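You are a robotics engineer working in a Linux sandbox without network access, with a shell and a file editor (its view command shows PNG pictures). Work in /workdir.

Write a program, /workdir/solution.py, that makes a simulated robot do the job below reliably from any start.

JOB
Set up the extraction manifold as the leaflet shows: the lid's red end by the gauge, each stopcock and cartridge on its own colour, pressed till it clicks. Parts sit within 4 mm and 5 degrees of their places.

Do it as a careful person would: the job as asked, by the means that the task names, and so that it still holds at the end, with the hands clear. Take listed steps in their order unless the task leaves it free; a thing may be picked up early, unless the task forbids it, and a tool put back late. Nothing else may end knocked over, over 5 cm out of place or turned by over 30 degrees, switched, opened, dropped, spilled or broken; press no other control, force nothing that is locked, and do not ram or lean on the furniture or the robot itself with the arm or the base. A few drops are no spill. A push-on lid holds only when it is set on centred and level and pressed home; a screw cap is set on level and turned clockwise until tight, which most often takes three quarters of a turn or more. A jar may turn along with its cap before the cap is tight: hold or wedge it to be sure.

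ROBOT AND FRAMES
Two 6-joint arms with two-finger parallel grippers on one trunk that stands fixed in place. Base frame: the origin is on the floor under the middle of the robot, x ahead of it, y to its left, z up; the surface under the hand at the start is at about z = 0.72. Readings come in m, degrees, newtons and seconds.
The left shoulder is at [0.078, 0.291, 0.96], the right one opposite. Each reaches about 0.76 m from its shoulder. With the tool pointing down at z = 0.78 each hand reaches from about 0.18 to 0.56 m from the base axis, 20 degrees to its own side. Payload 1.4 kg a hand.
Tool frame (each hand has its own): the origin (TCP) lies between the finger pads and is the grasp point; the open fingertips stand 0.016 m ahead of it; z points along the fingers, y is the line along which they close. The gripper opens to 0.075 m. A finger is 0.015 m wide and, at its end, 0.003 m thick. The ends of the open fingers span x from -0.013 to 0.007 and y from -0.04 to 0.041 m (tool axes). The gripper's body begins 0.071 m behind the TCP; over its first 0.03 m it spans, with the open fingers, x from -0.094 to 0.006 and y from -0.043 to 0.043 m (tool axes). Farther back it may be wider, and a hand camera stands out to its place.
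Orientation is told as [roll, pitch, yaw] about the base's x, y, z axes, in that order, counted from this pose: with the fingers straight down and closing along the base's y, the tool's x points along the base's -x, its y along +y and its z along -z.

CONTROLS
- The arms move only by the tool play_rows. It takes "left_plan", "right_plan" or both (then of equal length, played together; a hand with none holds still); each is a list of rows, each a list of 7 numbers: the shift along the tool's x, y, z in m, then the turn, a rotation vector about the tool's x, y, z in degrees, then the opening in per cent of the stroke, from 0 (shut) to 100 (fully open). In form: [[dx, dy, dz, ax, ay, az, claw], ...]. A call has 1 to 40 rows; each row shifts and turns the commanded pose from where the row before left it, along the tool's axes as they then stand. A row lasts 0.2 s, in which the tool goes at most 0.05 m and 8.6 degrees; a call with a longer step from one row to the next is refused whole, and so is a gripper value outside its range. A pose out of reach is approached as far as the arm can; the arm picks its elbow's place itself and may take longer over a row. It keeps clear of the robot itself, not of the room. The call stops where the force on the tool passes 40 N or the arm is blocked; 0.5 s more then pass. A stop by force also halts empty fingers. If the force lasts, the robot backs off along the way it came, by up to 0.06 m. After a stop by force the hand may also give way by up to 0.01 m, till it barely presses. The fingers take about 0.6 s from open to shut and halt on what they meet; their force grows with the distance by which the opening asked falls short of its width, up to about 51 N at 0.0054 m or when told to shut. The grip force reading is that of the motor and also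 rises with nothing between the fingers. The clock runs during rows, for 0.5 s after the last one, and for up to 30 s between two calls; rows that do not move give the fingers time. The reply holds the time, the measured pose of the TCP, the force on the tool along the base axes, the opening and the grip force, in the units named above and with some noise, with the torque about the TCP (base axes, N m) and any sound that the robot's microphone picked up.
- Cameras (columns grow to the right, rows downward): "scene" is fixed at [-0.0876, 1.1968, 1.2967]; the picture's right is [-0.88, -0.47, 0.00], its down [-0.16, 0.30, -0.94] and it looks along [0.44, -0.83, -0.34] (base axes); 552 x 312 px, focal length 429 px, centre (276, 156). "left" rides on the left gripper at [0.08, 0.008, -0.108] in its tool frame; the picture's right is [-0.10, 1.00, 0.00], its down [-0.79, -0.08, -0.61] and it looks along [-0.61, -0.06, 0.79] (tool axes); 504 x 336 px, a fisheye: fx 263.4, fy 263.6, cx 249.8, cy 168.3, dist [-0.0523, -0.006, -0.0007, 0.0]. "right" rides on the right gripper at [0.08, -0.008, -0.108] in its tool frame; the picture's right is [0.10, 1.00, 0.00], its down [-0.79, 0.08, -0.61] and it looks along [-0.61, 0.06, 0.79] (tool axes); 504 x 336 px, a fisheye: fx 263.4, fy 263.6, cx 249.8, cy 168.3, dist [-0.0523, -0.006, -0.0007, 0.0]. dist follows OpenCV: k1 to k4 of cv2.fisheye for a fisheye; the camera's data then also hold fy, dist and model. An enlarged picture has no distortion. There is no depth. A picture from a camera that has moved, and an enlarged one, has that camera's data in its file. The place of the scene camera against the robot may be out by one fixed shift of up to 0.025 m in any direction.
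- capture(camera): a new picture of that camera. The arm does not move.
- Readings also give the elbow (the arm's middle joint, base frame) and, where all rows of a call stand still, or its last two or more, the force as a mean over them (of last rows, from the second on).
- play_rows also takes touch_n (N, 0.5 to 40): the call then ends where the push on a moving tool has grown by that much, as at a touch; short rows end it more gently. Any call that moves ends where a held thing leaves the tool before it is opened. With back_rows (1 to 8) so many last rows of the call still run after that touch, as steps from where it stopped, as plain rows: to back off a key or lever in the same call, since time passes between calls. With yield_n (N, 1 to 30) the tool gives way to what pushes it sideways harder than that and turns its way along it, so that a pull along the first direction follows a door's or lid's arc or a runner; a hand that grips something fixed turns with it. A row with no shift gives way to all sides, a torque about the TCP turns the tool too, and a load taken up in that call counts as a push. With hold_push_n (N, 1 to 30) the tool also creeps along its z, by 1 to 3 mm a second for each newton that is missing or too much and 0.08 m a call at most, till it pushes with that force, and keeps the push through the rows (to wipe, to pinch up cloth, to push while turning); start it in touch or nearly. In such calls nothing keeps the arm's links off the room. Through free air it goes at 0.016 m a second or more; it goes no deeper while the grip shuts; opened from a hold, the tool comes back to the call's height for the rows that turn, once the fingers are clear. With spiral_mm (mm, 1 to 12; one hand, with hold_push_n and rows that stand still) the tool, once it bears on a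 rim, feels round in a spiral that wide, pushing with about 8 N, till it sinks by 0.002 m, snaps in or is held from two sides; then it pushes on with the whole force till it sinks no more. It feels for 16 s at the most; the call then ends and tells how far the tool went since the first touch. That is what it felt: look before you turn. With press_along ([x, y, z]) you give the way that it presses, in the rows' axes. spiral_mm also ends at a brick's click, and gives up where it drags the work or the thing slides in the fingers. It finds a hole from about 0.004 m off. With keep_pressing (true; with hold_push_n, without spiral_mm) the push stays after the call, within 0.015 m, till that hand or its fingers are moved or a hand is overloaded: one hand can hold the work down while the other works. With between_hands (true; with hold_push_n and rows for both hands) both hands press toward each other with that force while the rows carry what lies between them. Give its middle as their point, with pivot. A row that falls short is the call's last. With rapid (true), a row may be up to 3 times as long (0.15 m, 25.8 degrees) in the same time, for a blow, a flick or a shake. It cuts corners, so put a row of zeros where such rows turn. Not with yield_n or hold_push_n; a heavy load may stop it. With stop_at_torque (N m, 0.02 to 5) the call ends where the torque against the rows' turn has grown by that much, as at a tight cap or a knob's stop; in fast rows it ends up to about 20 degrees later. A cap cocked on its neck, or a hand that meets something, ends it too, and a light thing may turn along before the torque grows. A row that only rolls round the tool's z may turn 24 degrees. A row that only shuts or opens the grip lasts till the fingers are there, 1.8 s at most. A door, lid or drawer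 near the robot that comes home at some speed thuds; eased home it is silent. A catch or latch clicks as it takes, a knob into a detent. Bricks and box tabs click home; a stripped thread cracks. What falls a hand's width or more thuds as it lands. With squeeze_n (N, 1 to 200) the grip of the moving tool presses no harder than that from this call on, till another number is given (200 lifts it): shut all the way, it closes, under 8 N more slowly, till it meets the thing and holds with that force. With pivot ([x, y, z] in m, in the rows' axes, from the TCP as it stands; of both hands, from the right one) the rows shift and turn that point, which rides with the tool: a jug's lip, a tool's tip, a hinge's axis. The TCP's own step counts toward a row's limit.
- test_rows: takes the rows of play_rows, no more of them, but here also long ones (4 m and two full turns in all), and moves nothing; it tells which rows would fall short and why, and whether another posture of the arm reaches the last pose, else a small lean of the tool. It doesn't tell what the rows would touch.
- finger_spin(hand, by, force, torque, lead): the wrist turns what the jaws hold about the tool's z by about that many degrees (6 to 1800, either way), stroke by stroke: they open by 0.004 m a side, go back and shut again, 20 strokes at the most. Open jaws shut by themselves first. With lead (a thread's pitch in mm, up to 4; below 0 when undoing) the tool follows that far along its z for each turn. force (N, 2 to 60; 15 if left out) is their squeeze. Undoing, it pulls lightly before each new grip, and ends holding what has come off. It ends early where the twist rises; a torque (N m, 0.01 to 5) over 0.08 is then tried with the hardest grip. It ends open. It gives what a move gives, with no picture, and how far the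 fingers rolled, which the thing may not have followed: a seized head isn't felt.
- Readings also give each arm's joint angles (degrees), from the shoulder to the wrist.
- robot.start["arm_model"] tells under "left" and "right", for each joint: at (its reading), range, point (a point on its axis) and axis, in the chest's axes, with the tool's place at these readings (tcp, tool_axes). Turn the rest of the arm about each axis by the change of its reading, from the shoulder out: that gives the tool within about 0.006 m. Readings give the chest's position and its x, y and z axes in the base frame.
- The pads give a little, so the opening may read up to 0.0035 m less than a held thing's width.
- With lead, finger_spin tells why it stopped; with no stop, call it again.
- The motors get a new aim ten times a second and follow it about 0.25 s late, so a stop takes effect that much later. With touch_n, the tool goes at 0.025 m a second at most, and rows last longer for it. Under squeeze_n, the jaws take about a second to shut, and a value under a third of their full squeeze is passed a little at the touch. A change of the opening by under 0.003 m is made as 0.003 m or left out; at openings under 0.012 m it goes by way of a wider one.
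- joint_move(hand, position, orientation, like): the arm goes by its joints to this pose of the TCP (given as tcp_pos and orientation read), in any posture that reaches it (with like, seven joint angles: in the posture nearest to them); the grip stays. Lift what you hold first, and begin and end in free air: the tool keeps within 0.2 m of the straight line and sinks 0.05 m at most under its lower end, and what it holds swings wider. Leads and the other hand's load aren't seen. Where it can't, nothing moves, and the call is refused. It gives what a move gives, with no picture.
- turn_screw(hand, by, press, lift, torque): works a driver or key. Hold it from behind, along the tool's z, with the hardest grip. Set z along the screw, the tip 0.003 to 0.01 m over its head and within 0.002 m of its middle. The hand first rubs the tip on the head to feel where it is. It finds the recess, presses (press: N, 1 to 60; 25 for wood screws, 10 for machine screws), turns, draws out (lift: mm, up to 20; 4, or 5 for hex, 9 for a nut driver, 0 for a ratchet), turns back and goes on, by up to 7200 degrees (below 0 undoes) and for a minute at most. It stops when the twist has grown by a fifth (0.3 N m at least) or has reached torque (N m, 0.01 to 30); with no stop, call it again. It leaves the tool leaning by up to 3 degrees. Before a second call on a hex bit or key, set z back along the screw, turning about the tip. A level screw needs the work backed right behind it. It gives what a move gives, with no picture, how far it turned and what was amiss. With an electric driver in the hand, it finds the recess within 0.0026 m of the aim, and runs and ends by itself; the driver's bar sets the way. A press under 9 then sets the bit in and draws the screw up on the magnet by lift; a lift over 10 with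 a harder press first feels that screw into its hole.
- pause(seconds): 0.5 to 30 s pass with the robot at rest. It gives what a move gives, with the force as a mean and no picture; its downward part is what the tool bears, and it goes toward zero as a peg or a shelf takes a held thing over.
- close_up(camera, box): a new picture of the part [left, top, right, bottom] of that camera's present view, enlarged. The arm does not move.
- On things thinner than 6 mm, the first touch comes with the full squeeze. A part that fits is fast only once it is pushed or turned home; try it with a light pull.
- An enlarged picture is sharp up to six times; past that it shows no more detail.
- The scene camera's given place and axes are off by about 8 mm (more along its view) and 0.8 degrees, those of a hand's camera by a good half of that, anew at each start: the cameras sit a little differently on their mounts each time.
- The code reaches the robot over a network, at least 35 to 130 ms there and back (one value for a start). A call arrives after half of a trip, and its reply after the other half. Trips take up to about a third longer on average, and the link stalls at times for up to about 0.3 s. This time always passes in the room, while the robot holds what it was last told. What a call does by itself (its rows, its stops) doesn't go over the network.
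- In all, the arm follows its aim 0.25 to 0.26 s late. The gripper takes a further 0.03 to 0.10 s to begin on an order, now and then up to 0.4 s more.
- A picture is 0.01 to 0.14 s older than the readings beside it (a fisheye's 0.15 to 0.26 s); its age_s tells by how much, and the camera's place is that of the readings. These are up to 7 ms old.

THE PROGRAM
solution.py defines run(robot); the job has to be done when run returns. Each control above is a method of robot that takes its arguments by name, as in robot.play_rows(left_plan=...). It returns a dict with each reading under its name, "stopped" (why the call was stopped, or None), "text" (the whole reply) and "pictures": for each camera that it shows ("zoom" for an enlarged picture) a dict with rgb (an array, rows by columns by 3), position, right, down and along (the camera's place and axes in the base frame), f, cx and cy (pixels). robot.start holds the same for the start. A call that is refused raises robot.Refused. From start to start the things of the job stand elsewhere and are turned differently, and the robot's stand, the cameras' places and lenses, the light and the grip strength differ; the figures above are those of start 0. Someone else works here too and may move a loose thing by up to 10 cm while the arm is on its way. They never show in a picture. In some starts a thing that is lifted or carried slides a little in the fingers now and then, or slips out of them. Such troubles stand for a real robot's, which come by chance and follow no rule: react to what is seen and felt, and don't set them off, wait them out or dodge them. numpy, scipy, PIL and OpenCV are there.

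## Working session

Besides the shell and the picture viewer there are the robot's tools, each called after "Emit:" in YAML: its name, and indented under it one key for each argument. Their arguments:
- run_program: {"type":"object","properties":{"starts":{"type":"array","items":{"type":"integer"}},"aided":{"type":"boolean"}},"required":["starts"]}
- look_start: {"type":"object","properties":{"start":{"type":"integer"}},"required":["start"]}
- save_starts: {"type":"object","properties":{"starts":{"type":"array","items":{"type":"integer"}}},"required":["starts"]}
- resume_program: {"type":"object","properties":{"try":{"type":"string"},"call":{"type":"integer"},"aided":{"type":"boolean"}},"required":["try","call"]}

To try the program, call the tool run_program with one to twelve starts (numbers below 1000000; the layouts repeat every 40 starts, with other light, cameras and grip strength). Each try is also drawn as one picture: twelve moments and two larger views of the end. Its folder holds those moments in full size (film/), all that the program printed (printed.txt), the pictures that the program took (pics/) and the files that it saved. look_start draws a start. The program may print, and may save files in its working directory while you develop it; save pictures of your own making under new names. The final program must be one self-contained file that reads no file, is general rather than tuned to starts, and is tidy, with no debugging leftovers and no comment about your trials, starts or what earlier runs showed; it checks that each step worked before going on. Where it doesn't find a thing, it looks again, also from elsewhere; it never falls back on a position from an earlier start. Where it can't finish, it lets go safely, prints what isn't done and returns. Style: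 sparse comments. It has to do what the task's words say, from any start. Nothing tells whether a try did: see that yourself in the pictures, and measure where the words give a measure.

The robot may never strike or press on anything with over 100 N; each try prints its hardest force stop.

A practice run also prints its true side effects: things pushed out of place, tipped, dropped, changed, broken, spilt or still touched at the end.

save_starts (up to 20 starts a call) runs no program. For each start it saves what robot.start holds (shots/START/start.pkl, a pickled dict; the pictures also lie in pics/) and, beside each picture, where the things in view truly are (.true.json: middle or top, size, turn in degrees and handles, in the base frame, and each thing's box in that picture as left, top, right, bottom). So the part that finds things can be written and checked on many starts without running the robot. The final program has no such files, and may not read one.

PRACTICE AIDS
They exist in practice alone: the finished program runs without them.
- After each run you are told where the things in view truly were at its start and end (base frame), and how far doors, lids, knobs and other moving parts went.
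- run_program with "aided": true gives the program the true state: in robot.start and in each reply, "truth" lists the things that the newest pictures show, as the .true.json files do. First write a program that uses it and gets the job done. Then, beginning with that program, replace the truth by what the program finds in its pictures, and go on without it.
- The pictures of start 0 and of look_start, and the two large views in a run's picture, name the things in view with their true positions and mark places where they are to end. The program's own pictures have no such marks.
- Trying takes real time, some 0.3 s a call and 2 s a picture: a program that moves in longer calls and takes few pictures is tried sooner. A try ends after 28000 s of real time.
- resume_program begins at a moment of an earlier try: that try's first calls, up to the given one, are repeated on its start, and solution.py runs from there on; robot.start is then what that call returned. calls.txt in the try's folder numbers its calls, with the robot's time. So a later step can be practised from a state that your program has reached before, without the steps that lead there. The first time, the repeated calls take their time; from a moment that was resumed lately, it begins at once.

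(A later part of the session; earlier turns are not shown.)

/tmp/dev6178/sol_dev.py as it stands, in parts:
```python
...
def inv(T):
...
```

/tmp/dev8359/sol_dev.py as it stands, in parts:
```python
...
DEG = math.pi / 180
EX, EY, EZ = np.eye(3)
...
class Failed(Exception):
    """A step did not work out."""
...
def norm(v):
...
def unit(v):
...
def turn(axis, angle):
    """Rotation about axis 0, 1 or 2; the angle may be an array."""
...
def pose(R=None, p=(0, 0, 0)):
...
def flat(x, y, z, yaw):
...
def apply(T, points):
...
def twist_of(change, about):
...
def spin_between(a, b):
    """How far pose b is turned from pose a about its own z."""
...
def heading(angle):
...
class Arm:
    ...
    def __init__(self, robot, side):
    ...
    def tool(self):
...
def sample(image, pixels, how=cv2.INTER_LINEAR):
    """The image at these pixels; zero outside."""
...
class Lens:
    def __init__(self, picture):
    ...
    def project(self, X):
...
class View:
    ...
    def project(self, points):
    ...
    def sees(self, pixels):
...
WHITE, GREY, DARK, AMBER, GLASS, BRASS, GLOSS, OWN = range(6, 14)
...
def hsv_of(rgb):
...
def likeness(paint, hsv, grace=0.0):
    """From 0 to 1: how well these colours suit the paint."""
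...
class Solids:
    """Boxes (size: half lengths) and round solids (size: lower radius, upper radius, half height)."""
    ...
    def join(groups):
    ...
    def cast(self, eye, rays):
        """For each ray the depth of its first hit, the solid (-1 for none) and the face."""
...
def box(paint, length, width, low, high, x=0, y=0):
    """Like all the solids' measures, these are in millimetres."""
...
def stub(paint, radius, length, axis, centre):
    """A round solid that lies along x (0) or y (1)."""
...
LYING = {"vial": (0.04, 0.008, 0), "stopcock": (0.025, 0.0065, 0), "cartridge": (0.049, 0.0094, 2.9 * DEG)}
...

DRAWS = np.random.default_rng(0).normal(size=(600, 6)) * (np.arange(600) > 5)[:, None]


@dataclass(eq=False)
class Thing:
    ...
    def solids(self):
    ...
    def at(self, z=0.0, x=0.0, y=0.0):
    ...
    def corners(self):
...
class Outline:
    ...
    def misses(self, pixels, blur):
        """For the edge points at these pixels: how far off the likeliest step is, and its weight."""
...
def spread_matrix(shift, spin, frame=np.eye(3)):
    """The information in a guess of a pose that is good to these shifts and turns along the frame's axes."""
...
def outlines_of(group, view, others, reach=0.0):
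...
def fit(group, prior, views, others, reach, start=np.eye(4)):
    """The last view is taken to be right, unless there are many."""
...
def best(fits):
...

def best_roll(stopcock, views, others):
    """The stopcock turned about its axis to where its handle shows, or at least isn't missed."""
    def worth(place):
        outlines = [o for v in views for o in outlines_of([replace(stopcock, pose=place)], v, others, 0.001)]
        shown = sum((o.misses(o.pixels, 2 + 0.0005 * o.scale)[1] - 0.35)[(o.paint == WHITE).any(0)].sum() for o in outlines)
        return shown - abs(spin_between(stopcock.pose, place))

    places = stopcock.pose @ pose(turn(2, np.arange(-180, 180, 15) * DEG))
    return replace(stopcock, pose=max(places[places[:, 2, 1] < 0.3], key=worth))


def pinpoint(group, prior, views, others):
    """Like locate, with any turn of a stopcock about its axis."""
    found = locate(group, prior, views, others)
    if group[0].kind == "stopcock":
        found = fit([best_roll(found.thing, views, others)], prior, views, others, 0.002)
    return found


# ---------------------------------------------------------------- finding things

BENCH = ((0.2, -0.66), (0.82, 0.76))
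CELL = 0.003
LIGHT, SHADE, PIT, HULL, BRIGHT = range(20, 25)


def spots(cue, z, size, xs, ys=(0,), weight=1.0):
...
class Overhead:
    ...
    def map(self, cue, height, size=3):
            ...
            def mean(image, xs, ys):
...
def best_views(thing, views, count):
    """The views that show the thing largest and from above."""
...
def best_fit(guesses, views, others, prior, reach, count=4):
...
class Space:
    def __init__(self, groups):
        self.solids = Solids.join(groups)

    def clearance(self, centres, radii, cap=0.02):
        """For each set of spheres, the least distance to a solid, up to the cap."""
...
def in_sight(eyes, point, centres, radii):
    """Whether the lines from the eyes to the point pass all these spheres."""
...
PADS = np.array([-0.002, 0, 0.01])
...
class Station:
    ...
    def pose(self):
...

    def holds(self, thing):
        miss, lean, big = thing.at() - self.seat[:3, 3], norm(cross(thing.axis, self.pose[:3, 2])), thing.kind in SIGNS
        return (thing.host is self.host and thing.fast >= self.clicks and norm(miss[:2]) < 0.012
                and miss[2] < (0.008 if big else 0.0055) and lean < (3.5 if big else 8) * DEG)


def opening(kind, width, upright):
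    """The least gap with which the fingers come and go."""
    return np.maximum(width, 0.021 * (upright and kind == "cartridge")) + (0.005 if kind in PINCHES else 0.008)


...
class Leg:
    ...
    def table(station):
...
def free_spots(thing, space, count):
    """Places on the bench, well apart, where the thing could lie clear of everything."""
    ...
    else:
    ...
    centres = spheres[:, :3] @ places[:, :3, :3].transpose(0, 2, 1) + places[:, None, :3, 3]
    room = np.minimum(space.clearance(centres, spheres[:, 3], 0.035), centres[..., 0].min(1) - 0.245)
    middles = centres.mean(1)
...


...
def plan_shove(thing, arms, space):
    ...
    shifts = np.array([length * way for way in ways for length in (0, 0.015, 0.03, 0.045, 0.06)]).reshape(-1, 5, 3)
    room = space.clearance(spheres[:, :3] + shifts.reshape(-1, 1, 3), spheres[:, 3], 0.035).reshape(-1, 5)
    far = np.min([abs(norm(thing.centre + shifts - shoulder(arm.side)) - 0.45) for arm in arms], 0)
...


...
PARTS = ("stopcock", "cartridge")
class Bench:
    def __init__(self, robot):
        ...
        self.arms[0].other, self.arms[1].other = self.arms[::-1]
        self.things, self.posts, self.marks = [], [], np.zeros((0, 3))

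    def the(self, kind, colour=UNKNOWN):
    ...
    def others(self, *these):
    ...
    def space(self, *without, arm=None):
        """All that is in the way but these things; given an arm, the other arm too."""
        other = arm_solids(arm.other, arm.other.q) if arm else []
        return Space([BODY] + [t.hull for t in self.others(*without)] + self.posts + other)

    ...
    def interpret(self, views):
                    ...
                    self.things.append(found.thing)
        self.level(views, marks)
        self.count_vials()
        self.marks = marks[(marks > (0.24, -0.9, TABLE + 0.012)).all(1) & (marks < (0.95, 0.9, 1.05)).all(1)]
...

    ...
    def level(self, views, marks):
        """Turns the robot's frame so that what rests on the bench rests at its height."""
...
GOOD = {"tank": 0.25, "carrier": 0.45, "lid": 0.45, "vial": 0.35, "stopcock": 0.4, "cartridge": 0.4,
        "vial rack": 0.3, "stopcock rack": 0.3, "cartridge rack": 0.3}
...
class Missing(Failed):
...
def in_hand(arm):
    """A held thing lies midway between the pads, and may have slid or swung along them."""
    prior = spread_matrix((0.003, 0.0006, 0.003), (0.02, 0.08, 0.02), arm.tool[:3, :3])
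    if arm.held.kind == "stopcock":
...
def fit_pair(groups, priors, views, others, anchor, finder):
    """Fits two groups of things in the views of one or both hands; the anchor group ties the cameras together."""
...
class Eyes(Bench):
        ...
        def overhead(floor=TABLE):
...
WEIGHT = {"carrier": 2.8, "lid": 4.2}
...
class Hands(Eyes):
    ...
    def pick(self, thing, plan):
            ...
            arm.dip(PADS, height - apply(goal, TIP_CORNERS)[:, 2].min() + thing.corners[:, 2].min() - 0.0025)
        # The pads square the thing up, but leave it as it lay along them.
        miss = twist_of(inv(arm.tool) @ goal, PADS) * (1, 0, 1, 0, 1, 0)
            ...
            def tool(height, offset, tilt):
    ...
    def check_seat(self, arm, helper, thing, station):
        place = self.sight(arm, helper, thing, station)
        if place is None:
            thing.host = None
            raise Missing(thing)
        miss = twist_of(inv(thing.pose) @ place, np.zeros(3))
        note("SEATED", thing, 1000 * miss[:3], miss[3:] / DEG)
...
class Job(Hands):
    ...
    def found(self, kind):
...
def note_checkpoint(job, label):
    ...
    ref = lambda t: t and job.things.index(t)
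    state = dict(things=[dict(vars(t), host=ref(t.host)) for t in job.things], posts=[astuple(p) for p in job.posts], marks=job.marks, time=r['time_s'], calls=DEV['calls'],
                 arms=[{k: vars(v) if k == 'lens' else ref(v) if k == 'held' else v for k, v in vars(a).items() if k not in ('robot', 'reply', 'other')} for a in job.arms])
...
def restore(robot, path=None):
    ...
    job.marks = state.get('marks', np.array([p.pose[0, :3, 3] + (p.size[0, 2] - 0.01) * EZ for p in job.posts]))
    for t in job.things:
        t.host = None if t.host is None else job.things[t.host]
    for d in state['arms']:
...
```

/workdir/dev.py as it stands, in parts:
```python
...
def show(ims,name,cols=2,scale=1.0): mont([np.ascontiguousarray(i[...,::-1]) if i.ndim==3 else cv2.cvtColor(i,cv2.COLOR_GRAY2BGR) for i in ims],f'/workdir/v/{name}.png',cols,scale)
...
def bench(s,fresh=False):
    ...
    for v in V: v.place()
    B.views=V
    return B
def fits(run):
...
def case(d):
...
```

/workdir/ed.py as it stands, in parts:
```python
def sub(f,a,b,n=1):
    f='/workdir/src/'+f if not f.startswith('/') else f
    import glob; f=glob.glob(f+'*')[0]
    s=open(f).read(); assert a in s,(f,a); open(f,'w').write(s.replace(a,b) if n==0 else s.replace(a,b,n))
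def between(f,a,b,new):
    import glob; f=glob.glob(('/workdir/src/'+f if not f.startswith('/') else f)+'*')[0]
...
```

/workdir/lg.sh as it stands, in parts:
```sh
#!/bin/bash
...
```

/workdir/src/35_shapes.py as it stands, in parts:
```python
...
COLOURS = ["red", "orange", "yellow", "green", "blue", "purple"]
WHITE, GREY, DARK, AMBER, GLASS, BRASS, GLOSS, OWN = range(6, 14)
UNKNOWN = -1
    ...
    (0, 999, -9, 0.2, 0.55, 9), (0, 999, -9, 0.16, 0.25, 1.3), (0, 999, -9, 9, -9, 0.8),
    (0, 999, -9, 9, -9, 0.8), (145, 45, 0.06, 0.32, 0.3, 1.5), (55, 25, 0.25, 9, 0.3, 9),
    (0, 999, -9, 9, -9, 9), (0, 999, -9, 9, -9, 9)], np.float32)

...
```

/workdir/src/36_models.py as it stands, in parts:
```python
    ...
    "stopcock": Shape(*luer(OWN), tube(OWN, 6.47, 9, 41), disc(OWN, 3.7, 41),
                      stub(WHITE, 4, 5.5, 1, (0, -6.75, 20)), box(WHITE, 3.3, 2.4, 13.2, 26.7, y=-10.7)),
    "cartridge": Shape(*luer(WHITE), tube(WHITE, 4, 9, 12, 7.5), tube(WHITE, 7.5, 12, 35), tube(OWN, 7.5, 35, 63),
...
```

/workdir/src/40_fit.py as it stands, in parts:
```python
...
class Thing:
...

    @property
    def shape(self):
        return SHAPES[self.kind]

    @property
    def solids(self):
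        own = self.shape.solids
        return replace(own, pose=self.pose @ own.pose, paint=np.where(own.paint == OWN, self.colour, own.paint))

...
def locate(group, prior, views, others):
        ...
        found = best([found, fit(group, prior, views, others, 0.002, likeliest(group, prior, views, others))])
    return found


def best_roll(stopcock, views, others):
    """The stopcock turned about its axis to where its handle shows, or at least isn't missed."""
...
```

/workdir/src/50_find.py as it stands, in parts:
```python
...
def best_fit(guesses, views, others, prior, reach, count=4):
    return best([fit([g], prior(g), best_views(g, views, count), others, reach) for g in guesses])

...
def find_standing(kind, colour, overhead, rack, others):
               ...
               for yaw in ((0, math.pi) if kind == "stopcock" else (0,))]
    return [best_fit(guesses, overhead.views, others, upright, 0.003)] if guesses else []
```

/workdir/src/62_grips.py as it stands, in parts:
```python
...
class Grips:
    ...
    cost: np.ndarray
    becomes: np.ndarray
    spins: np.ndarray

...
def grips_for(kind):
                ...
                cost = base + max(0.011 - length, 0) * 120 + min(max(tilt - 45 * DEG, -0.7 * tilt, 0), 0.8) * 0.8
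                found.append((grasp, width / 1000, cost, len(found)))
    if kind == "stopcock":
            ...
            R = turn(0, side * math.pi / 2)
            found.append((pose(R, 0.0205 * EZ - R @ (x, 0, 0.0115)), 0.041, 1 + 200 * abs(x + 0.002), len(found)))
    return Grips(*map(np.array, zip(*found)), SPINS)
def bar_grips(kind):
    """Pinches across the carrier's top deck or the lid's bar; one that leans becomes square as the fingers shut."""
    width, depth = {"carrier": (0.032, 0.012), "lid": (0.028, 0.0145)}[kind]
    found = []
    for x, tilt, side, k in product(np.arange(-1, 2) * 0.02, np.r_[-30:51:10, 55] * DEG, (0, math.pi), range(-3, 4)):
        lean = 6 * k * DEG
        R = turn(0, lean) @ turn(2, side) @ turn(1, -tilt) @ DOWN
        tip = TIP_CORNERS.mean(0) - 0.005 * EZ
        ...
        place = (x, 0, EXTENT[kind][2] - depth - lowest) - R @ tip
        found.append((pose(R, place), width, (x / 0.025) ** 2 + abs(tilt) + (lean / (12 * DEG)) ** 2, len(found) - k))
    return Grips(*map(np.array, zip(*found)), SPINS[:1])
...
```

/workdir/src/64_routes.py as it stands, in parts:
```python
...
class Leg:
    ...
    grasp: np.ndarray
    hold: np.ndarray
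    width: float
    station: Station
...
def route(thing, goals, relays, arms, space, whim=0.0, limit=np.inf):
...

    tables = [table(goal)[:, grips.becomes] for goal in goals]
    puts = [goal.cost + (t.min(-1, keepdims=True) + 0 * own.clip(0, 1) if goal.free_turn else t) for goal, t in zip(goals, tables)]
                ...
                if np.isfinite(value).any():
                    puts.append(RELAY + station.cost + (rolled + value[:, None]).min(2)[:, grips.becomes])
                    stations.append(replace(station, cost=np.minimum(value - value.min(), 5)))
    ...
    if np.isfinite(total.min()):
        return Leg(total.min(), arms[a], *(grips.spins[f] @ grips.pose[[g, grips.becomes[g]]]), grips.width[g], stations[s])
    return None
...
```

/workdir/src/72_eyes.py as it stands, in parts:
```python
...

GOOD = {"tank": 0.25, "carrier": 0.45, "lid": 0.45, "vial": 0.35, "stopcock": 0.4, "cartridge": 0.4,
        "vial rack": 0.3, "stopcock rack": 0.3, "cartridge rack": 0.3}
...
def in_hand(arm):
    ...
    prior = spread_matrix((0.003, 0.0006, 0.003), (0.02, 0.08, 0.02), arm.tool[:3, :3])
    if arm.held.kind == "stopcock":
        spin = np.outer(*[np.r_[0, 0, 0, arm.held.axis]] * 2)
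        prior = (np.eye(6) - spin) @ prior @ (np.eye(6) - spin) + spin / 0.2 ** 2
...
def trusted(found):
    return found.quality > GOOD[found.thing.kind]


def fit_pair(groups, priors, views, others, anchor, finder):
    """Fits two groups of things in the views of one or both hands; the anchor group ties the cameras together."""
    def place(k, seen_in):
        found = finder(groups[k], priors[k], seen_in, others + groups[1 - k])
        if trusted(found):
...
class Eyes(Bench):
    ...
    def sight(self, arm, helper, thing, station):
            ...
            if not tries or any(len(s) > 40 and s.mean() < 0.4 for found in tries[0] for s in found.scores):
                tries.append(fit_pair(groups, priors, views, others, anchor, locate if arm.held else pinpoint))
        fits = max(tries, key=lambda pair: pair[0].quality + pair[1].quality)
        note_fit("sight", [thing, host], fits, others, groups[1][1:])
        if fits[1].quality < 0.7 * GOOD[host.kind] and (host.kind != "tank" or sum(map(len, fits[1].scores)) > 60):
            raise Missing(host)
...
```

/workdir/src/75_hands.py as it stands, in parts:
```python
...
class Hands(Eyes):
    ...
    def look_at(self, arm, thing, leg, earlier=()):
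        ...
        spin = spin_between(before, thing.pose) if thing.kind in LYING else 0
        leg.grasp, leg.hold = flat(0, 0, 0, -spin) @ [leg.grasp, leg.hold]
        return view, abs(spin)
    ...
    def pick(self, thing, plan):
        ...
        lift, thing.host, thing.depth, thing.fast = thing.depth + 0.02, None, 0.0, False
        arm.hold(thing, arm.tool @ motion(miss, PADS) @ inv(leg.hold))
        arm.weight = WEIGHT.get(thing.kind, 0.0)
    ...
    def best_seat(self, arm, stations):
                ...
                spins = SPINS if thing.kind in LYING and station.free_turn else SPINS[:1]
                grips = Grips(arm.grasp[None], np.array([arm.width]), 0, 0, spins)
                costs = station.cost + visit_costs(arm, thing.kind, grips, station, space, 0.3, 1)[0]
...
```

```bash
cd /workdir; cat > e1.py <<'E'
from ed import *
between('40_fit','def best_roll(','def pinpoint(','''def best_roll(stopcock, views, others):
    """The stopcock turned about its axis to where its handle shows, or at least isn't missed."""
    def pale_patches(view):
        """Rays to the barrel, and how much more they look white than coloured."""
        points = apply(stopcock.pose, BARREL)
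        rays, pixels = unit(points - view.eye), view.project(points)
        facing = -(rays * unit(apply(stopcock.pose, BARREL * (1, 1, 0)) - stopcock.at())).sum(1)
        seen = (facing > 0.45) & view.sees(pixels) & in_sight(points, view.eye, *view.other_arm)
        hsv = hsv_of(sample(view.balanced, pixels))
        return rays, seen * facing * (likeness(WHITE, hsv, 0.5) - likeness(stopcock.colour, hsv, 0.5))

    def worth(place):
        guess, total = replace(stopcock, pose=place), -abs(spin_between(stopcock.pose, place))
        handle = guess.solids.paint == WHITE
        for view, (rays, pale) in zip(views, patches):
            total += pale[guess.solids[handle].cast(view.eye, rays)[0] < norm(stopcock.centre - view.eye)].sum()
            for o in outlines_of([guess], view, others, 0.0012):
                total += (o.misses(o.pixels, 2 + 0.0006 * o.scale)[1] - 0.4)[handle[o.k]].sum()
        return total

    patches = [pale_patches(view) for view in views]
    places = stopcock.pose @ pose(turn(2, np.arange(-180, 180, 12) * DEG))
    return replace(stopcock, pose=max(places[places[:, 2, 1] < 0.3], key=worth))


''')
sub('40_fit','''* (np.arange(600) > 5)[:, None]
''','''* (np.arange(600) > 5)[:, None]
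BARREL = np.array([0.0065 * heading(a * DEG) + z * EZ for a in range(0, 360, 10) for z in np.arange(0.011, 0.033, 0.0012)])
''')
E
PYTHONPATH=/workdir python3 e1.py
cat > t81.py <<'E'
from dev import *
import sys
res=[]
for s in map(int,sys.argv[1:]):
    for n,d in fits(f'018_start{s}').items():
        if not d['found'] or d['found'][0]['kind']!='stopcock' or d['q'][0]<.3: continue
        th,V,O=case(d); shown=[Thing(**t) for t in d['found']]; t=shown[0]; O=O+shown[1:]
        t0=time.process_time(); b=best_roll(t,V,O); dt=time.process_time()-t0
        res.append((s,n,d['label'],len(V),t.colour,t.upright,spin_between(t.pose,b.pose)/DEG,dt))
pickle.dump(res,open(f'/tmp/r81_{sys.argv[1]}.pkl','wb'))
print(len(res),np.mean([r[-1] for r in res]))
print(' | '.join(f"S{r[0]} f{r[1]} {r[2]}{r[3]} c{r[4]} {'U' if r[5] else 'L'} {r[6]:.0f}" for r in res if abs(r[6])>20))
E
(python3 t81.py 0 1 2 3 4 & python3 t81.py 6 7 9 10 11; wait)
```

```text
334 0.21056228598502974
S6 f82 spot2 c1 U -48 | S6 f83 hold1 c1 U -48 | S6 f89 spot1 c2 L 24 | S6 f99 sight2 c2 U 24 | S6 f100 sight2 c2 U 48 | S6 f132 hold1 c5 U -24 | S7 f87 sight2 c2 U -60 | S7 f90 sight2 c2 U 96 | S7 f132 sight2 c1 U 24 | S9 f58 hold1 c0 L -24 | S9 f59 sight2 c0 U -24 | S9 f60 sight2 c0 U -24 | S9 f61 sight2 c0 U -24 | S9 f70 hold1 c1 L 36 | S9 f75 spot2 c1 U -168 | S9 f76 hold1 c1 U 168 | S9 f77 sight2 c1 U 168 | S9 f78 sight2 c1 U 168 | S9 f104 spot2 c3 U -72 | S10 f57 spot1 c0 U -48 | S10 f59 hold1 c0 U -36 | S10 f68 spot2 c1 U 132 | S10 f69 hold1 c1 U 132 | S10 f70 sight2 c1 U 120 | S10 f71 sight2 c1 U 120 | S10 f102 sight2 c5 U -24 | S10 f107 hold1 c5 U -48 | S11 f85 spot2 c0 U 168 | S11 f86 hold1 c0 U 168 | S11 f87 sight2 c0 U 168 | S11 f88 sight2 c0 U 120 | S11 f100 spot1 c2 U -24 | S11 f101 spot1 c2 U -36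 | S11 f102 spot2 c2 U -24 | S11 f104 sight2 c2 U -36 | S11 f115 spot1 c3 U -36 | S11 f116 spot2 c3 U -48 | S11 f122 sight2 c4 U -24 | S11 f134 sight2 c5 U -60 | S11 f135 sight2 c5 U -48
368 0.20989215229347824
S0 f105 spot1 c0 L 24 | S1 f73 spot1 c1 U -36 | S1 f75 hold1 c1 U -24 | S1 f91 sight2 c3 U -24 | S1 f108 sight2 c4 U 24 | S2 f52 spot1 c1 L 24 | S2 f53 spot2 c1 L -24 | S2 f56 sight2 c1 U 132 | S2 f57 spot1 c1 U -156 | S2 f68 spot2 c2 U 168 | S2 f70 sight2 c2 U -180 | S2 f71 sight2 c2 U -168 | S2 f72 sight2 c2 U -180 | S2 f92 search3 c3 U 96 | S2 f98 search3 c3 U 96 | S2 f118 spot1 c5 L -24 | S2 f119 spot2 c5 L -24 | S2 f130 hold1 c5 U -96 | S2 f131 sight2 c5 U 24 | S3 f74 sight2 c1 U -24 | S3 f76 sight2 c1 U 96 | S3 f77 spot1 c1 U 120 | S3 f78 spot2 c1 U 144 | S3 f79 hold1 c1 U 144 | S3 f80 sight2 c1 U 144 | S3 f81 sight2 c1 U 156 | S3 f96 sight2 c2 U 48 | S3 f112 spot1 c4 U -36 | S3 f119 hold1 c5 L -24 | S3 f122 sight2 c5 U 36 | S4 f59 hold1 c0 U -36 | S4 f67 hold1 c1 L -24 | S4 f113 hold1 c3 L 156 | S4 f115 spot2 c3 L -24 | S4 f116 hold1 c3 L -36
```

```bash
cd /workdir; cat > t82.py <<'E'
from dev import *
ims=[]
for a in sys.argv[1:]:
    s,n=map(int,a.split(':')); d=fits(f'018_start{s}')[n]
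    th,V,O=case(d); shown=[Thing(**t) for t in d['found']]; t=shown[0]; O=O+shown[1:]
    b=best_roll(t,V,O)
    for v in V[-2:]:
        c=v.project(t.at(.022)); w=.022*v.lens.f[0]/norm(t.centre-v.eye); k=125/w
        M=np.array([[k,0,125-k*c[0]],[0,k,125-k*c[1]]]); im=cv2.warpAffine(v.rgb,M,(250,250),flags=cv2.INTER_CUBIC)
        for u,col in ((t,(255,0,255)),(b,(0,255,255))):
            for o in outlines_of([u],v,O):
                for p in o.pixels[o.k>=4]: cv2.circle(im,tuple(np.round(M@[*p,1]).astype(int).tolist()),1,col,-1)
        cv2.putText(im,a,(2,14),0,.5,(0,0,255),2); ims.append(im)
show(ims,'a',6)
E
python3 t82.py 6:82 7:87 7:90 9:75 9:104 10:57 10:107 11:85 11:88 11:116 11:134 2:56 2:68 2:70 2:130 3:76 3:96 4:113 6:100 3:112
```

```text
(no output)
```

View /workdir/v/a.png

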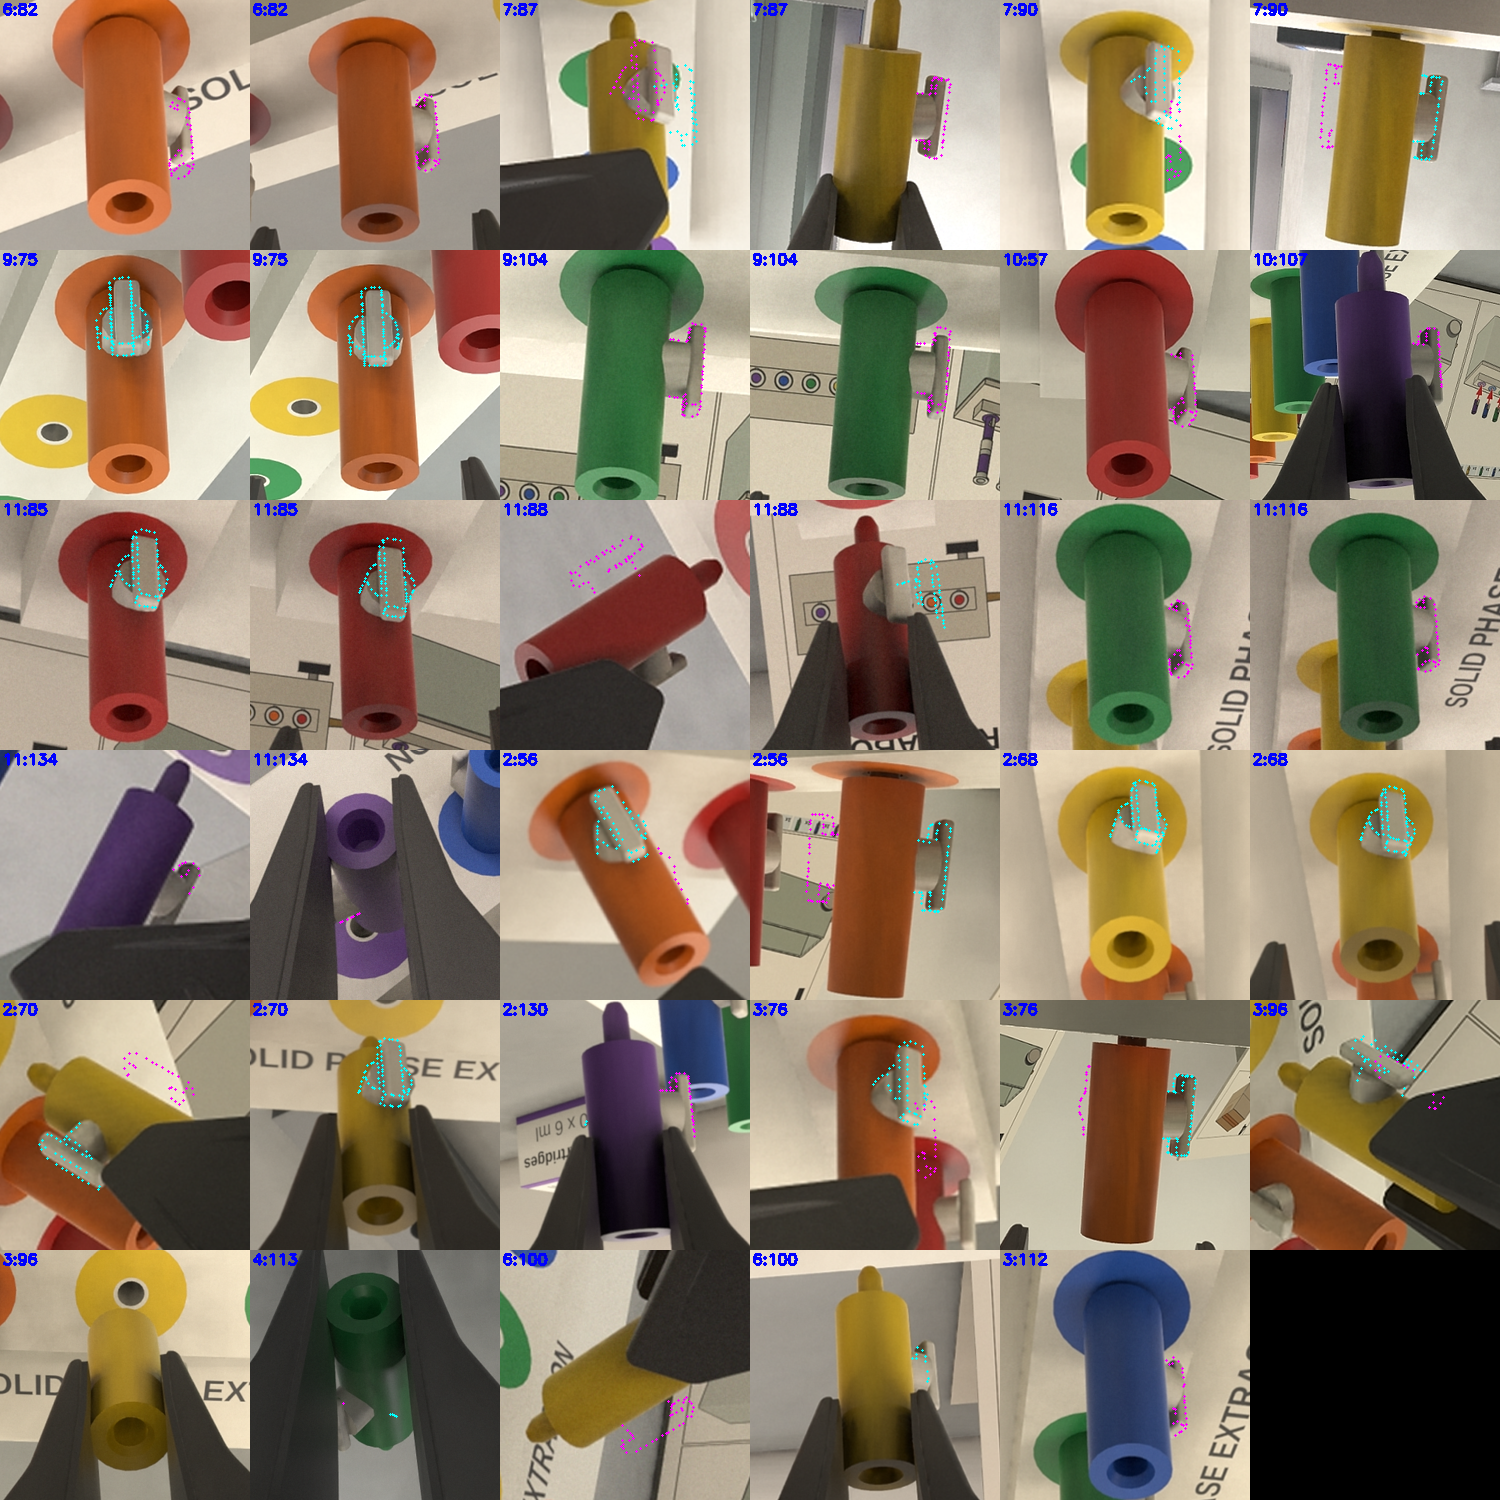

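```bash
cd /workdir; cat > e2.py <<'E'
from ed import *
sub('35_sh','WHITE, GREY, DARK, AMBER, GLASS, BRASS, GLOSS, OWN = range(6, 14)','WHITE, GREY, DARK, AMBER, GLASS, BRASS, PALE, GLOSS, OWN = range(6, 15)')
sub('35_sh','''(55, 25, 0.25, 9, 0.3, 9),
    (0, 999, -9, 9, -9, 9), (0''','''(55, 25, 0.25, 9, 0.3, 9),
    (0, 999, -9, 0.33, 0.2, 9), (0, 999, -9, 9, -9, 9), (0''')
sub('36_mo','stub(WHITE, 4, 5.5, 1, (0, -6.75, 20)), box(WHITE, 3.3, 2.4','stub(PALE, 4, 5.5, 1, (0, -6.75, 20)), box(PALE, 3.3, 2.4')
sub('40_fit','likeness(WHITE, hsv, 0.5) - likeness(stopcock.colour, hsv, 0.5)','2 * likeness(PALE, hsv) - 1')
sub('40_fit','guess.solids.paint == WHITE','guess.solids.paint == PALE')
sub('40_fit','[1] - 0.4)[handle','[1] - 0.35)[handle')
E
PYTHONPATH=/workdir python3 e2.py; (python3 t81.py 0 1 2 3 4 & python3 t81.py 6 7 9 10 11; wait)
```

```text
334 0.22500413690718568
S6 f97 spot2 c2 U 72 | S6 f99 sight2 c2 U 60 | S6 f100 sight2 c2 U 60 | S7 f90 sight2 c2 U 108 | S9 f58 hold1 c0 L -24 | S9 f59 sight2 c0 U -24 | S9 f60 sight2 c0 U -24 | S9 f61 sight2 c0 U -24 | S9 f70 hold1 c1 L 24 | S9 f75 spot2 c1 U -168 | S9 f76 hold1 c1 U 168 | S9 f77 sight2 c1 U 168 | S9 f78 sight2 c1 U 168 | S9 f108 spot1 c4 L -24 | S10 f68 spot2 c1 U 132 | S10 f69 hold1 c1 U 132 | S10 f70 sight2 c1 U 120 | S10 f71 sight2 c1 U 120 | S10 f102 sight2 c5 U -24 | S11 f85 spot2 c0 U 168 | S11 f86 hold1 c0 U 168 | S11 f87 sight2 c0 U 168 | S11 f88 sight2 c0 U 168 | S11 f100 spot1 c2 U -24 | S11 f101 spot1 c2 U -36 | S11 f102 spot2 c2 U -24 | S11 f104 sight2 c2 U -36 | S11 f105 sight2 c2 U -36 | S11 f106 sight2 c2 U -36
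368 0.21281245669021742
S0 f60 spot2 c1 U -24 | S0 f105 spot1 c0 L 24 | S0 f106 spot1 c0 L -24 | S1 f108 sight2 c4 U 24 | S1 f114 spot1 c5 L -24 | S2 f53 spot2 c1 L -24 | S2 f56 sight2 c1 U 132 | S2 f57 spot1 c1 U -156 | S2 f68 spot2 c2 U 168 | S2 f70 sight2 c2 U -180 | S2 f71 sight2 c2 U -168 | S2 f72 sight2 c2 U -180 | S2 f91 search3 c3 U -24 | S2 f92 search3 c3 U 96 | S2 f98 search3 c3 U 96 | S2 f118 spot1 c5 L -24 | S2 f119 spot2 c5 L -24 | S3 f72 spot2 c1 L -24 | S3 f76 sight2 c1 U 96 | S3 f77 spot1 c1 U 132 | S3 f78 spot2 c1 U 144 | S3 f79 hold1 c1 U 144 | S3 f80 sight2 c1 U 144 | S3 f81 sight2 c1 U 156 | S3 f93 spot1 c2 U 60 | S3 f94 spot2 c2 U 72 | S3 f96 sight2 c2 U 48 | S3 f119 hold1 c5 L -24 | S3 f122 sight2 c5 U 36 | S4 f67 hold1 c1 L -24 | S4 f113 hold1 c3 L 60 | S4 f115 spot2 c3 L -24 | S4 f116 hold1 c3 L -36
```

```bash
cd /workdir; cat > e3.py <<'E'
from ed import *
# grips stay as they are taken
sub('62_gr','    becomes: np.ndarray\n','')
sub('62_gr','found.append((grasp, width / 1000, cost, len(found)))','found.append((grasp, width / 1000, cost))')
sub('62_gr','0.041, 1 + 200 * abs(x + 0.002), len(found)))','0.041, 1 + 200 * abs(x + 0.002)))')
sub('62_gr',"""top deck or the lid's bar; one that leans becomes square as the fingers shut.""","""top deck or the lid's bar.""")
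sub('62_gr','''    for x, tilt, side, k in product(np.arange(-1, 2) * 0.02, np.r_[-30:51:10, 55] * DEG, (0, math.pi), range(-3, 4)):
        lean = 6 * k * DEG
''','''    for x, tilt, side, lean in product(np.arange(-1, 2) * 0.02, np.r_[-30:51:10, 55] * DEG, (0, math.pi), np.r_[-18:19:6] * DEG):
''')
sub('62_gr','(lean / (12 * DEG)) ** 2, len(found) - k))','(lean / (11 * DEG)) ** 2))')
sub('64_ro','    hold: np.ndarray\n','')
sub('64_ro','table(goal)[:, grips.becomes]','table(goal)')
sub('64_ro','.min(2)[:, grips.becomes])','.min(2))')
sub('64_ro','*(grips.spins[f] @ grips.pose[[g, grips.becomes[g]]])','grips.spins[f] @ grips.pose[g]')
sub('75_ha','leg.grasp, leg.hold = flat(0, 0, 0, -spin) @ [leg.grasp, leg.hold]','leg.grasp = flat(0, 0, 0, -spin) @ leg.grasp')
sub('75_ha','@ inv(leg.hold))','@ inv(leg.grasp))')
sub('75_ha','np.array([arm.width]), 0, 0, spins)','np.array([arm.width]), 0, spins)')
sub('72_ey','''    if arm.held.kind == "stopcock":
        spin''','''    if arm.held.kind not in LYING:
        prior = spread_matrix((0.003, 0.001, 0.003), (0.06, 0.08, 0.02), arm.held.pose[:3, :3])
    if arm.held.kind == "stopcock":
        spin''')
# trust
sub('72_ey','"stopcock": 0.4,','"stopcock": 0.3,')
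sub('72_ey','    return found.quality > GOOD[found.thing.kind]\n','    return found.quality > GOOD[found.thing.kind] + 3 / (found.count + 10)\n')
sub('40_fit','''    @property
    def quality(self):
        return sum(s.sum() for s in self.scores) / (sum(map(len, self.scores)) + 5)
''','''    @property
    def count(self):
        return sum(map(len, self.scores))

    @property
    def quality(self):
        return sum(s.sum() for s in self.scores) / (self.count + 5)
''')
sub('72_ey','sum(map(len, fits[1].scores)) > 60','fits[1].count > 60')
sub('72_ey','def fit_pair(groups, priors, views, others, anchor, finder):','def fit_pair(groups, priors, views, others, anchor):')
sub('72_ey','found = finder(groups[k]','found = pinpoint(groups[k]')
sub('72_ey',', anchor, locate if arm.held else pinpoint))',', anchor))')
sub('50_fi','''    return best([fit([g], prior(g), best_views(g, views, count), others, reach) for g in guesses])''','''    seen = [(guess, best_views(guess, views, count)) for guess in guesses]
    return best([fit([guess], prior(guess), shown_in, others, reach) for guess, shown_in in seen if shown_in])''')
sub('50_fi','''    return found


def find_standing''','''    return [f for f in found if f]


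def find_standing''')
sub('50_fi','''    return [best_fit(guesses, overhead.views, others, upright, 0.003)] if guesses else []''','''    return list(filter(None, [best_fit(guesses, overhead.views, others, upright, 0.003)]))''')
E
PYTHONPATH=/workdir python3 e3.py; grep -n "becomes\|\.hold\b" src/*.py; cat t72.py; cat t74.py
```

```text
src/72_eyes.py:166:            arm.hold(thing, found.thing.pose)
src/72_eyes.py:186:            arm.hold(thing, fits[0].thing.pose)
src/75_hands.py:79:        arm.hold(thing, arm.tool @ motion(miss, PADS) @ inv(leg.grasp))
from dev import *
B=bench(8); tank=B.the('tank')
for kind in 'carrier','lid':
  G=grips_for(kind); lean=np.round(np.arcsin(abs(G.pose[:,2,1]))/DEG); tilt=np.array([abs(math.asin(g[0,2]))/DEG for g in G.pose]).round()
  for x,y,yaw in (0.54,0.1,90),(0.57,-.04,94),(0.59,-.04,94),(0.57,.03,70),(0.59,.03,70),(0.59,.03,90),(0.57,.12,89),(0.59,.12,89),(.6,.08,110),(.61,0,90):
    tank.pose=flat(x,y,TABLE,yaw*DEG); sp=Space([BODY,tank.hull]); o=f"{kind} {x} {y} {yaw}: "
    for drop in ((0,.01,.02,.03,.04) if kind=='carrier' else (0,)):
        st=Station(tank,flat(0,0,.009+drop,0),.109-drop) if kind=='carrier' else Station(tank,flat(0,0,.109,0),.009)
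        C=np.array([visit_costs(a,kind,G,st,sp)[:,0] for a in B.arms])
        o+=f" | d{drop*100:.0f}"
        for l in 0,6,12,18:
            c=np.where(lean==l,C,np.inf)
            if np.isfinite(c.min()):
                a,g=np.unravel_index(c.argmin(),c.shape); o+=f" {l}:{'lr'[a]}{tilt[g]:.0f}={c.min():.0f}"
    print(o)
import glob,re,sys,numpy as np
n=0
for d in sorted(glob.glob(f'runs/{sys.argv[1]}_start*'),key=lambda d:int(d.split('start')[1])):
    L=open(d+'/log.txt').read().splitlines(); aim=[]
    for i,l in enumerate(L):
        w=l.replace('[',' ').replace(']',' ').split()
        if len(w)<2: continue
        if w[1]=='==': name=' '.join(w[2:4])
        if w[1]=='leg': leg=w[2][0]+w[5][:4]+' c'+w[3]; aim=[]
        if w[1]=='aimed': aim.append(w[2:])
        if w[1].startswith('fit') and w[2]=='spot': f=w[1]
        if w[1]=='shut':
            n+=1; m=np.array(w[2:],float); a=np.array(aim[-1],float); bad='TROUBLE' in L[i+1]
            if bad or np.hypot(m[1],m[3])>3.5 or np.hypot(a[1],a[2])>2.5: print(d[9:],w[0],f,name,leg,'aim',a[1:3],'gap',m[0],'miss',m[[1,3,4]],'FAIL'*bad)
print(n)
```

```bash
cd /workdir; cat > e4.py <<'E'
from ed import *
sub('72_ey','''GOOD = {"tank": 0.25, "carrier": 0.45, "lid": 0.45, "vial": 0.35, "stopcock": 0.3, "cartridge": 0.4,''','''GOOD = {"tank": 0.24, "carrier": 0.42, "lid": 0.42, "vial": 0.31, "stopcock": 0.28, "cartridge": 0.34,''')
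between('72_ey','    prior = spread_matrix((0.003, 0.0006, 0.003)','    if arm.held.kind == "stopcock"','''    if arm.held.kind in LYING:
        prior = spread_matrix((0.003, 0.0006, 0.003), (0.02, 0.08, 0.02), arm.tool[:3, :3])
    else:
        prior = spread_matrix((0.003, 0.001, 0.003), (0.06, 0.08, 0.02), arm.held.pose[:3, :3])
''')
# the bench's extent
sub('60_sp','''    def __init__(self, groups):
        self.solids = Solids.join(groups)
''','''    def __init__(self, groups, outline=None):
        self.solids, self.outline = Solids.join(groups), outline

    def room(self, centres, radii):
        """The clearance of a thing at rest, which also has to stay where the bench is known to be."""
        inward = unit(np.roll(self.outline, -1, 0) - self.outline) @ [[0, 1], [-1, 0]]
        footing = ((centres[..., None, :2] - self.outline) * inward).sum(-1).min((-2, -1))
        return np.minimum(self.clearance(centres, radii, 0.035), footing + 0.015)
''')
sub('64_ro','room = np.minimum(space.clearance(centres, spheres[:, 3], 0.035), centres[..., 0].min(1) - 0.245)','room = space.room(centres, spheres[:, 3])')
sub('64_ro','space.clearance(spheres[:, :3] + shifts.reshape(-1, 1, 3), spheres[:, 3], 0.035)','space.room(spheres[:, :3] + shifts.reshape(-1, 1, 3), spheres[:, 3])')
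sub('70_be','self.things, self.posts, self.marks = [], [], np.zeros((0, 3))','self.things, self.posts, self.marks, self.outline = [], [], np.zeros((0, 3)), None')
sub('70_be','+ self.posts + other)','+ self.posts + other, self.outline)')
sub('70_be','''        self.level(views, marks)
''','''        if not self.things:
            raise Failed("nothing was found on the bench")
        self.level(views, marks)
        self.outline = cv2.convexHull(np.float32([t.corners[:, :2] for t in self.things]).reshape(-1, 2))[:, 0]
''')
sub('90_de',"marks=job.marks,","marks=job.marks, outline=job.outline,")
sub('90_de',"    for t in job.things:\n        t.host","    job.outline = state.get('outline', cv2.convexHull(np.float32([t.corners[:, :2] for t in job.things]).reshape(-1, 2))[:, 0])\n    for t in job.things:\n        t.host")
sub('/workdir/dev.py',"    B.views=V\n","    B.views=V; B.outline=cv2.convexHull(np.float32([t.corners[:, :2] for t in B.things]).reshape(-1, 2))[:, 0]\n")
between('62_gr','    def holds(self, thing):','def opening(','''    def holds(self, thing):
        miss = twist_of(inv(self.seat) @ thing.pose, np.zeros(3))
        if thing.kind in LYING:
            square = miss[2] < 0.0055 and thing.axis @ self.pose[:3, 2] > math.cos(8 * DEG)
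        else:
            square = miss[2] < 0.008 and norm(miss[3:]) < 4.5 * DEG
        return square and thing.host is self.host and thing.fast >= self.clicks and norm(miss[:2]) < 0.012


''')
sub('75_ha','''        # The pads square''','''        if apply(arm.tool, PADS)[2] > height + 0.009:
            for rack in (t for t in self.others(thing) if "rack" in t.kind):
                rack.lost = Space([rack.hull]).clearance(apply(arm.tool, PADS)[None, None], np.zeros(1), 0.06)[0] < 0.05
            raise Failed("the fingers landed on something")
        # The pads square''')
sub('75_ha','''        if place is None:
            thing.host = None
            raise Missing(thing)
''','''        if place is None:
            thing.host = thing.host if thing.kind in WEIGHT else None
            raise Missing(thing)
''')
E
PYTHONPATH=/workdir python3 e4.py; cat > t83.py <<'E'
from dev import *
for s in range(12):
    B=bench(s); o=B.outline; sp=B.space()
    c=np.array([[[.45,0,.9]],[[.2,0,.9]]]); 
    t=[t for t in B.things if t.kind in PARTS and not t.upright][0]
    F=free_spots(t,B.space(t),36); P=np.array([f.pose[:3,3] for f in F])
    print(s,sp.room(c,np.zeros(1)),o.min(0),o.max(0),len(F),P[:,0].min().round(3),np.median(P[:,0]).round(2),len(free_spots(B.the('carrier'),B.space(B.the('carrier')),36)))
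E
python3 t83.py; ./lg.sh 018 9 427 560 'nudge|arrived|travel|anchored' | cut -c1-150 | tail -32
```

```text
0 [ 0.04 -0.07] [ 0.28 -0.34] [0.76 0.47] 36 0.277 0.35 22
1 [ 0.04 -0.05] [ 0.26 -0.21] [0.74 0.61] 36 0.268 0.42 6
2 [ 0.04 -0.06] [ 0.27 -0.33] [0.77 0.55] 36 0.302 0.42 10
3 [ 0.04 -0.07] [ 0.29 -0.24] [0.78 0.66] 36 0.29 0.39 18
4 [ 0.04 -0.06] [ 0.27 -0.34] [0.77 0.59] 36 0.277 0.41 10
5 [ 0.04 -0.06] [ 0.25 -0.32] [0.72 0.64] 36 0.268 0.4 6
6 [ 0.04 -0.12] [ 0.32 -0.39] [0.71 0.51] 36 0.328 0.4 4
7 [ 0.04 -0.07] [ 0.27 -0.26] [0.77 0.57] 36 0.29 0.35 2
8 [ 0.04 -0.11] [ 0.31 -0.52] [0.74 0.39] 36 0.34 0.38 18
9 [ 0.04 -0.06] [ 0.26 -0.52] [0.73 0.34] 36 0.29 0.36 22
10 [ 0.04 -0.05] [ 0.27 -0.23] [0.72 0.66] 36 0.265 0.45 0
11 [ 0.04 -0.06] [ 0.27 -0.23] [0.72 0.63] 36 0.29 0.33 26
[519] tilting -1 -1 [-3.19 -3.17 4.87] [4.33 -1.18 0.56]
[521] tilting -1 -1 [-2.79 -4.13 3.79] [0.03 -0.55 0.49]
[522] tilting -1 -1 [0.35 -1.97 3.4] [0.02 -0.66 0.19]
[526] nudge [2.36 2.14] [0.67 -1.7 0.08] by [0.12 0. 1.05 -1.54 0. -0.24]
[527] aimed 1 [0.13 0.6] [0.16 -0.61 -0.3]
[530] tilting 1 -1 [-5.69 -4.25 5.92] [3.55 2.31 0.53]
[531] tilting 1 -1 [3.36 -3.12 3.47] [3.9 1.28 -0.2]
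[533] tilting 1 -1 [3.61 -3.17 3.84] [-0.45 -0.4 -0.29]
[534] tilting 1 -1 [0.72 -0.85 3.6] [0.07 -0.18 -0.25]
[538] nudge [-1.6 1.7] [-0.05 2.31 0.06] by [-0.08 0. 0. 0.25 -0.81 0.62]
[539] nudge [-3.45 0.92] [-0.36 2.12 0.76] by [0. 0. 0. 0.81 -0.63 -0.18]
[540] nudge [-3.43 0.07] [-0.86 2. 0.93] by [0. 0. 0. 0.95 -0.35 -0.36]
[541] aimed 3 [-3.37 -0.1] [-0.95 1.96 0.94]
[543] tilting 1 1 [-2.78 0.91 9.11] [-2.53 2.9 -0.31]
[545] tilting 1 1 [3.28 1.27 5.55] [-2.69 1.99 -0.33]
[546] tilting 1 1 [4.13 2.06 4.32] [0.38 0.57 0.07]
[548] tilting 1 1 [0.86 -0.37 2.98] [0.39 0.57 0.35]
[548] TROUBLE the lid did not go in [0.5 -0.05 0.85]
[550] seat 3.223 tank 0 0
[550] travel right 3 [22.96 59.93 34.73 77.3 59.12 -66.08]
[551] arrived [0.07 0.27 -0. -0.05 -0.13 0.05]
[551] watch left 0.6045
[551] fit53 sight lid q0.68 0.71/613 0.64/331 [-0.83 -0.18 0.23] [-1.29 3.43 0.53]
[551] fit53 sight tank q0.53 0.55/171 [-3.93 1.21 0.02] [0.3 0.67 0.82]
[551] seat 0.3504 tank 0 0
[551] travel right 3 [23.03 52.6 48.88 67.38 58.71 -66.24]
[553] arrived [-0.05 0.72 -0.91 0.3 -0.03 0.03]
[553] watch left 0.6
[553] fit54 sight lid q0.67 0.70/662 0.64/331 [0.02 -0.02 0.03] [0.05 0. -0.03]
[553] fit54 sight tank q0.53 0.55/171 [0.52 -0.52 0.27] [0.2 0.32 0.12]
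[557] rim [0.62 -3.72 -0.1]
[560] nudge [-12.25 -4.44] [-1.1 2.27 0.05] by [0. 0. 0. 2.72 -0.1 -0.12]
```

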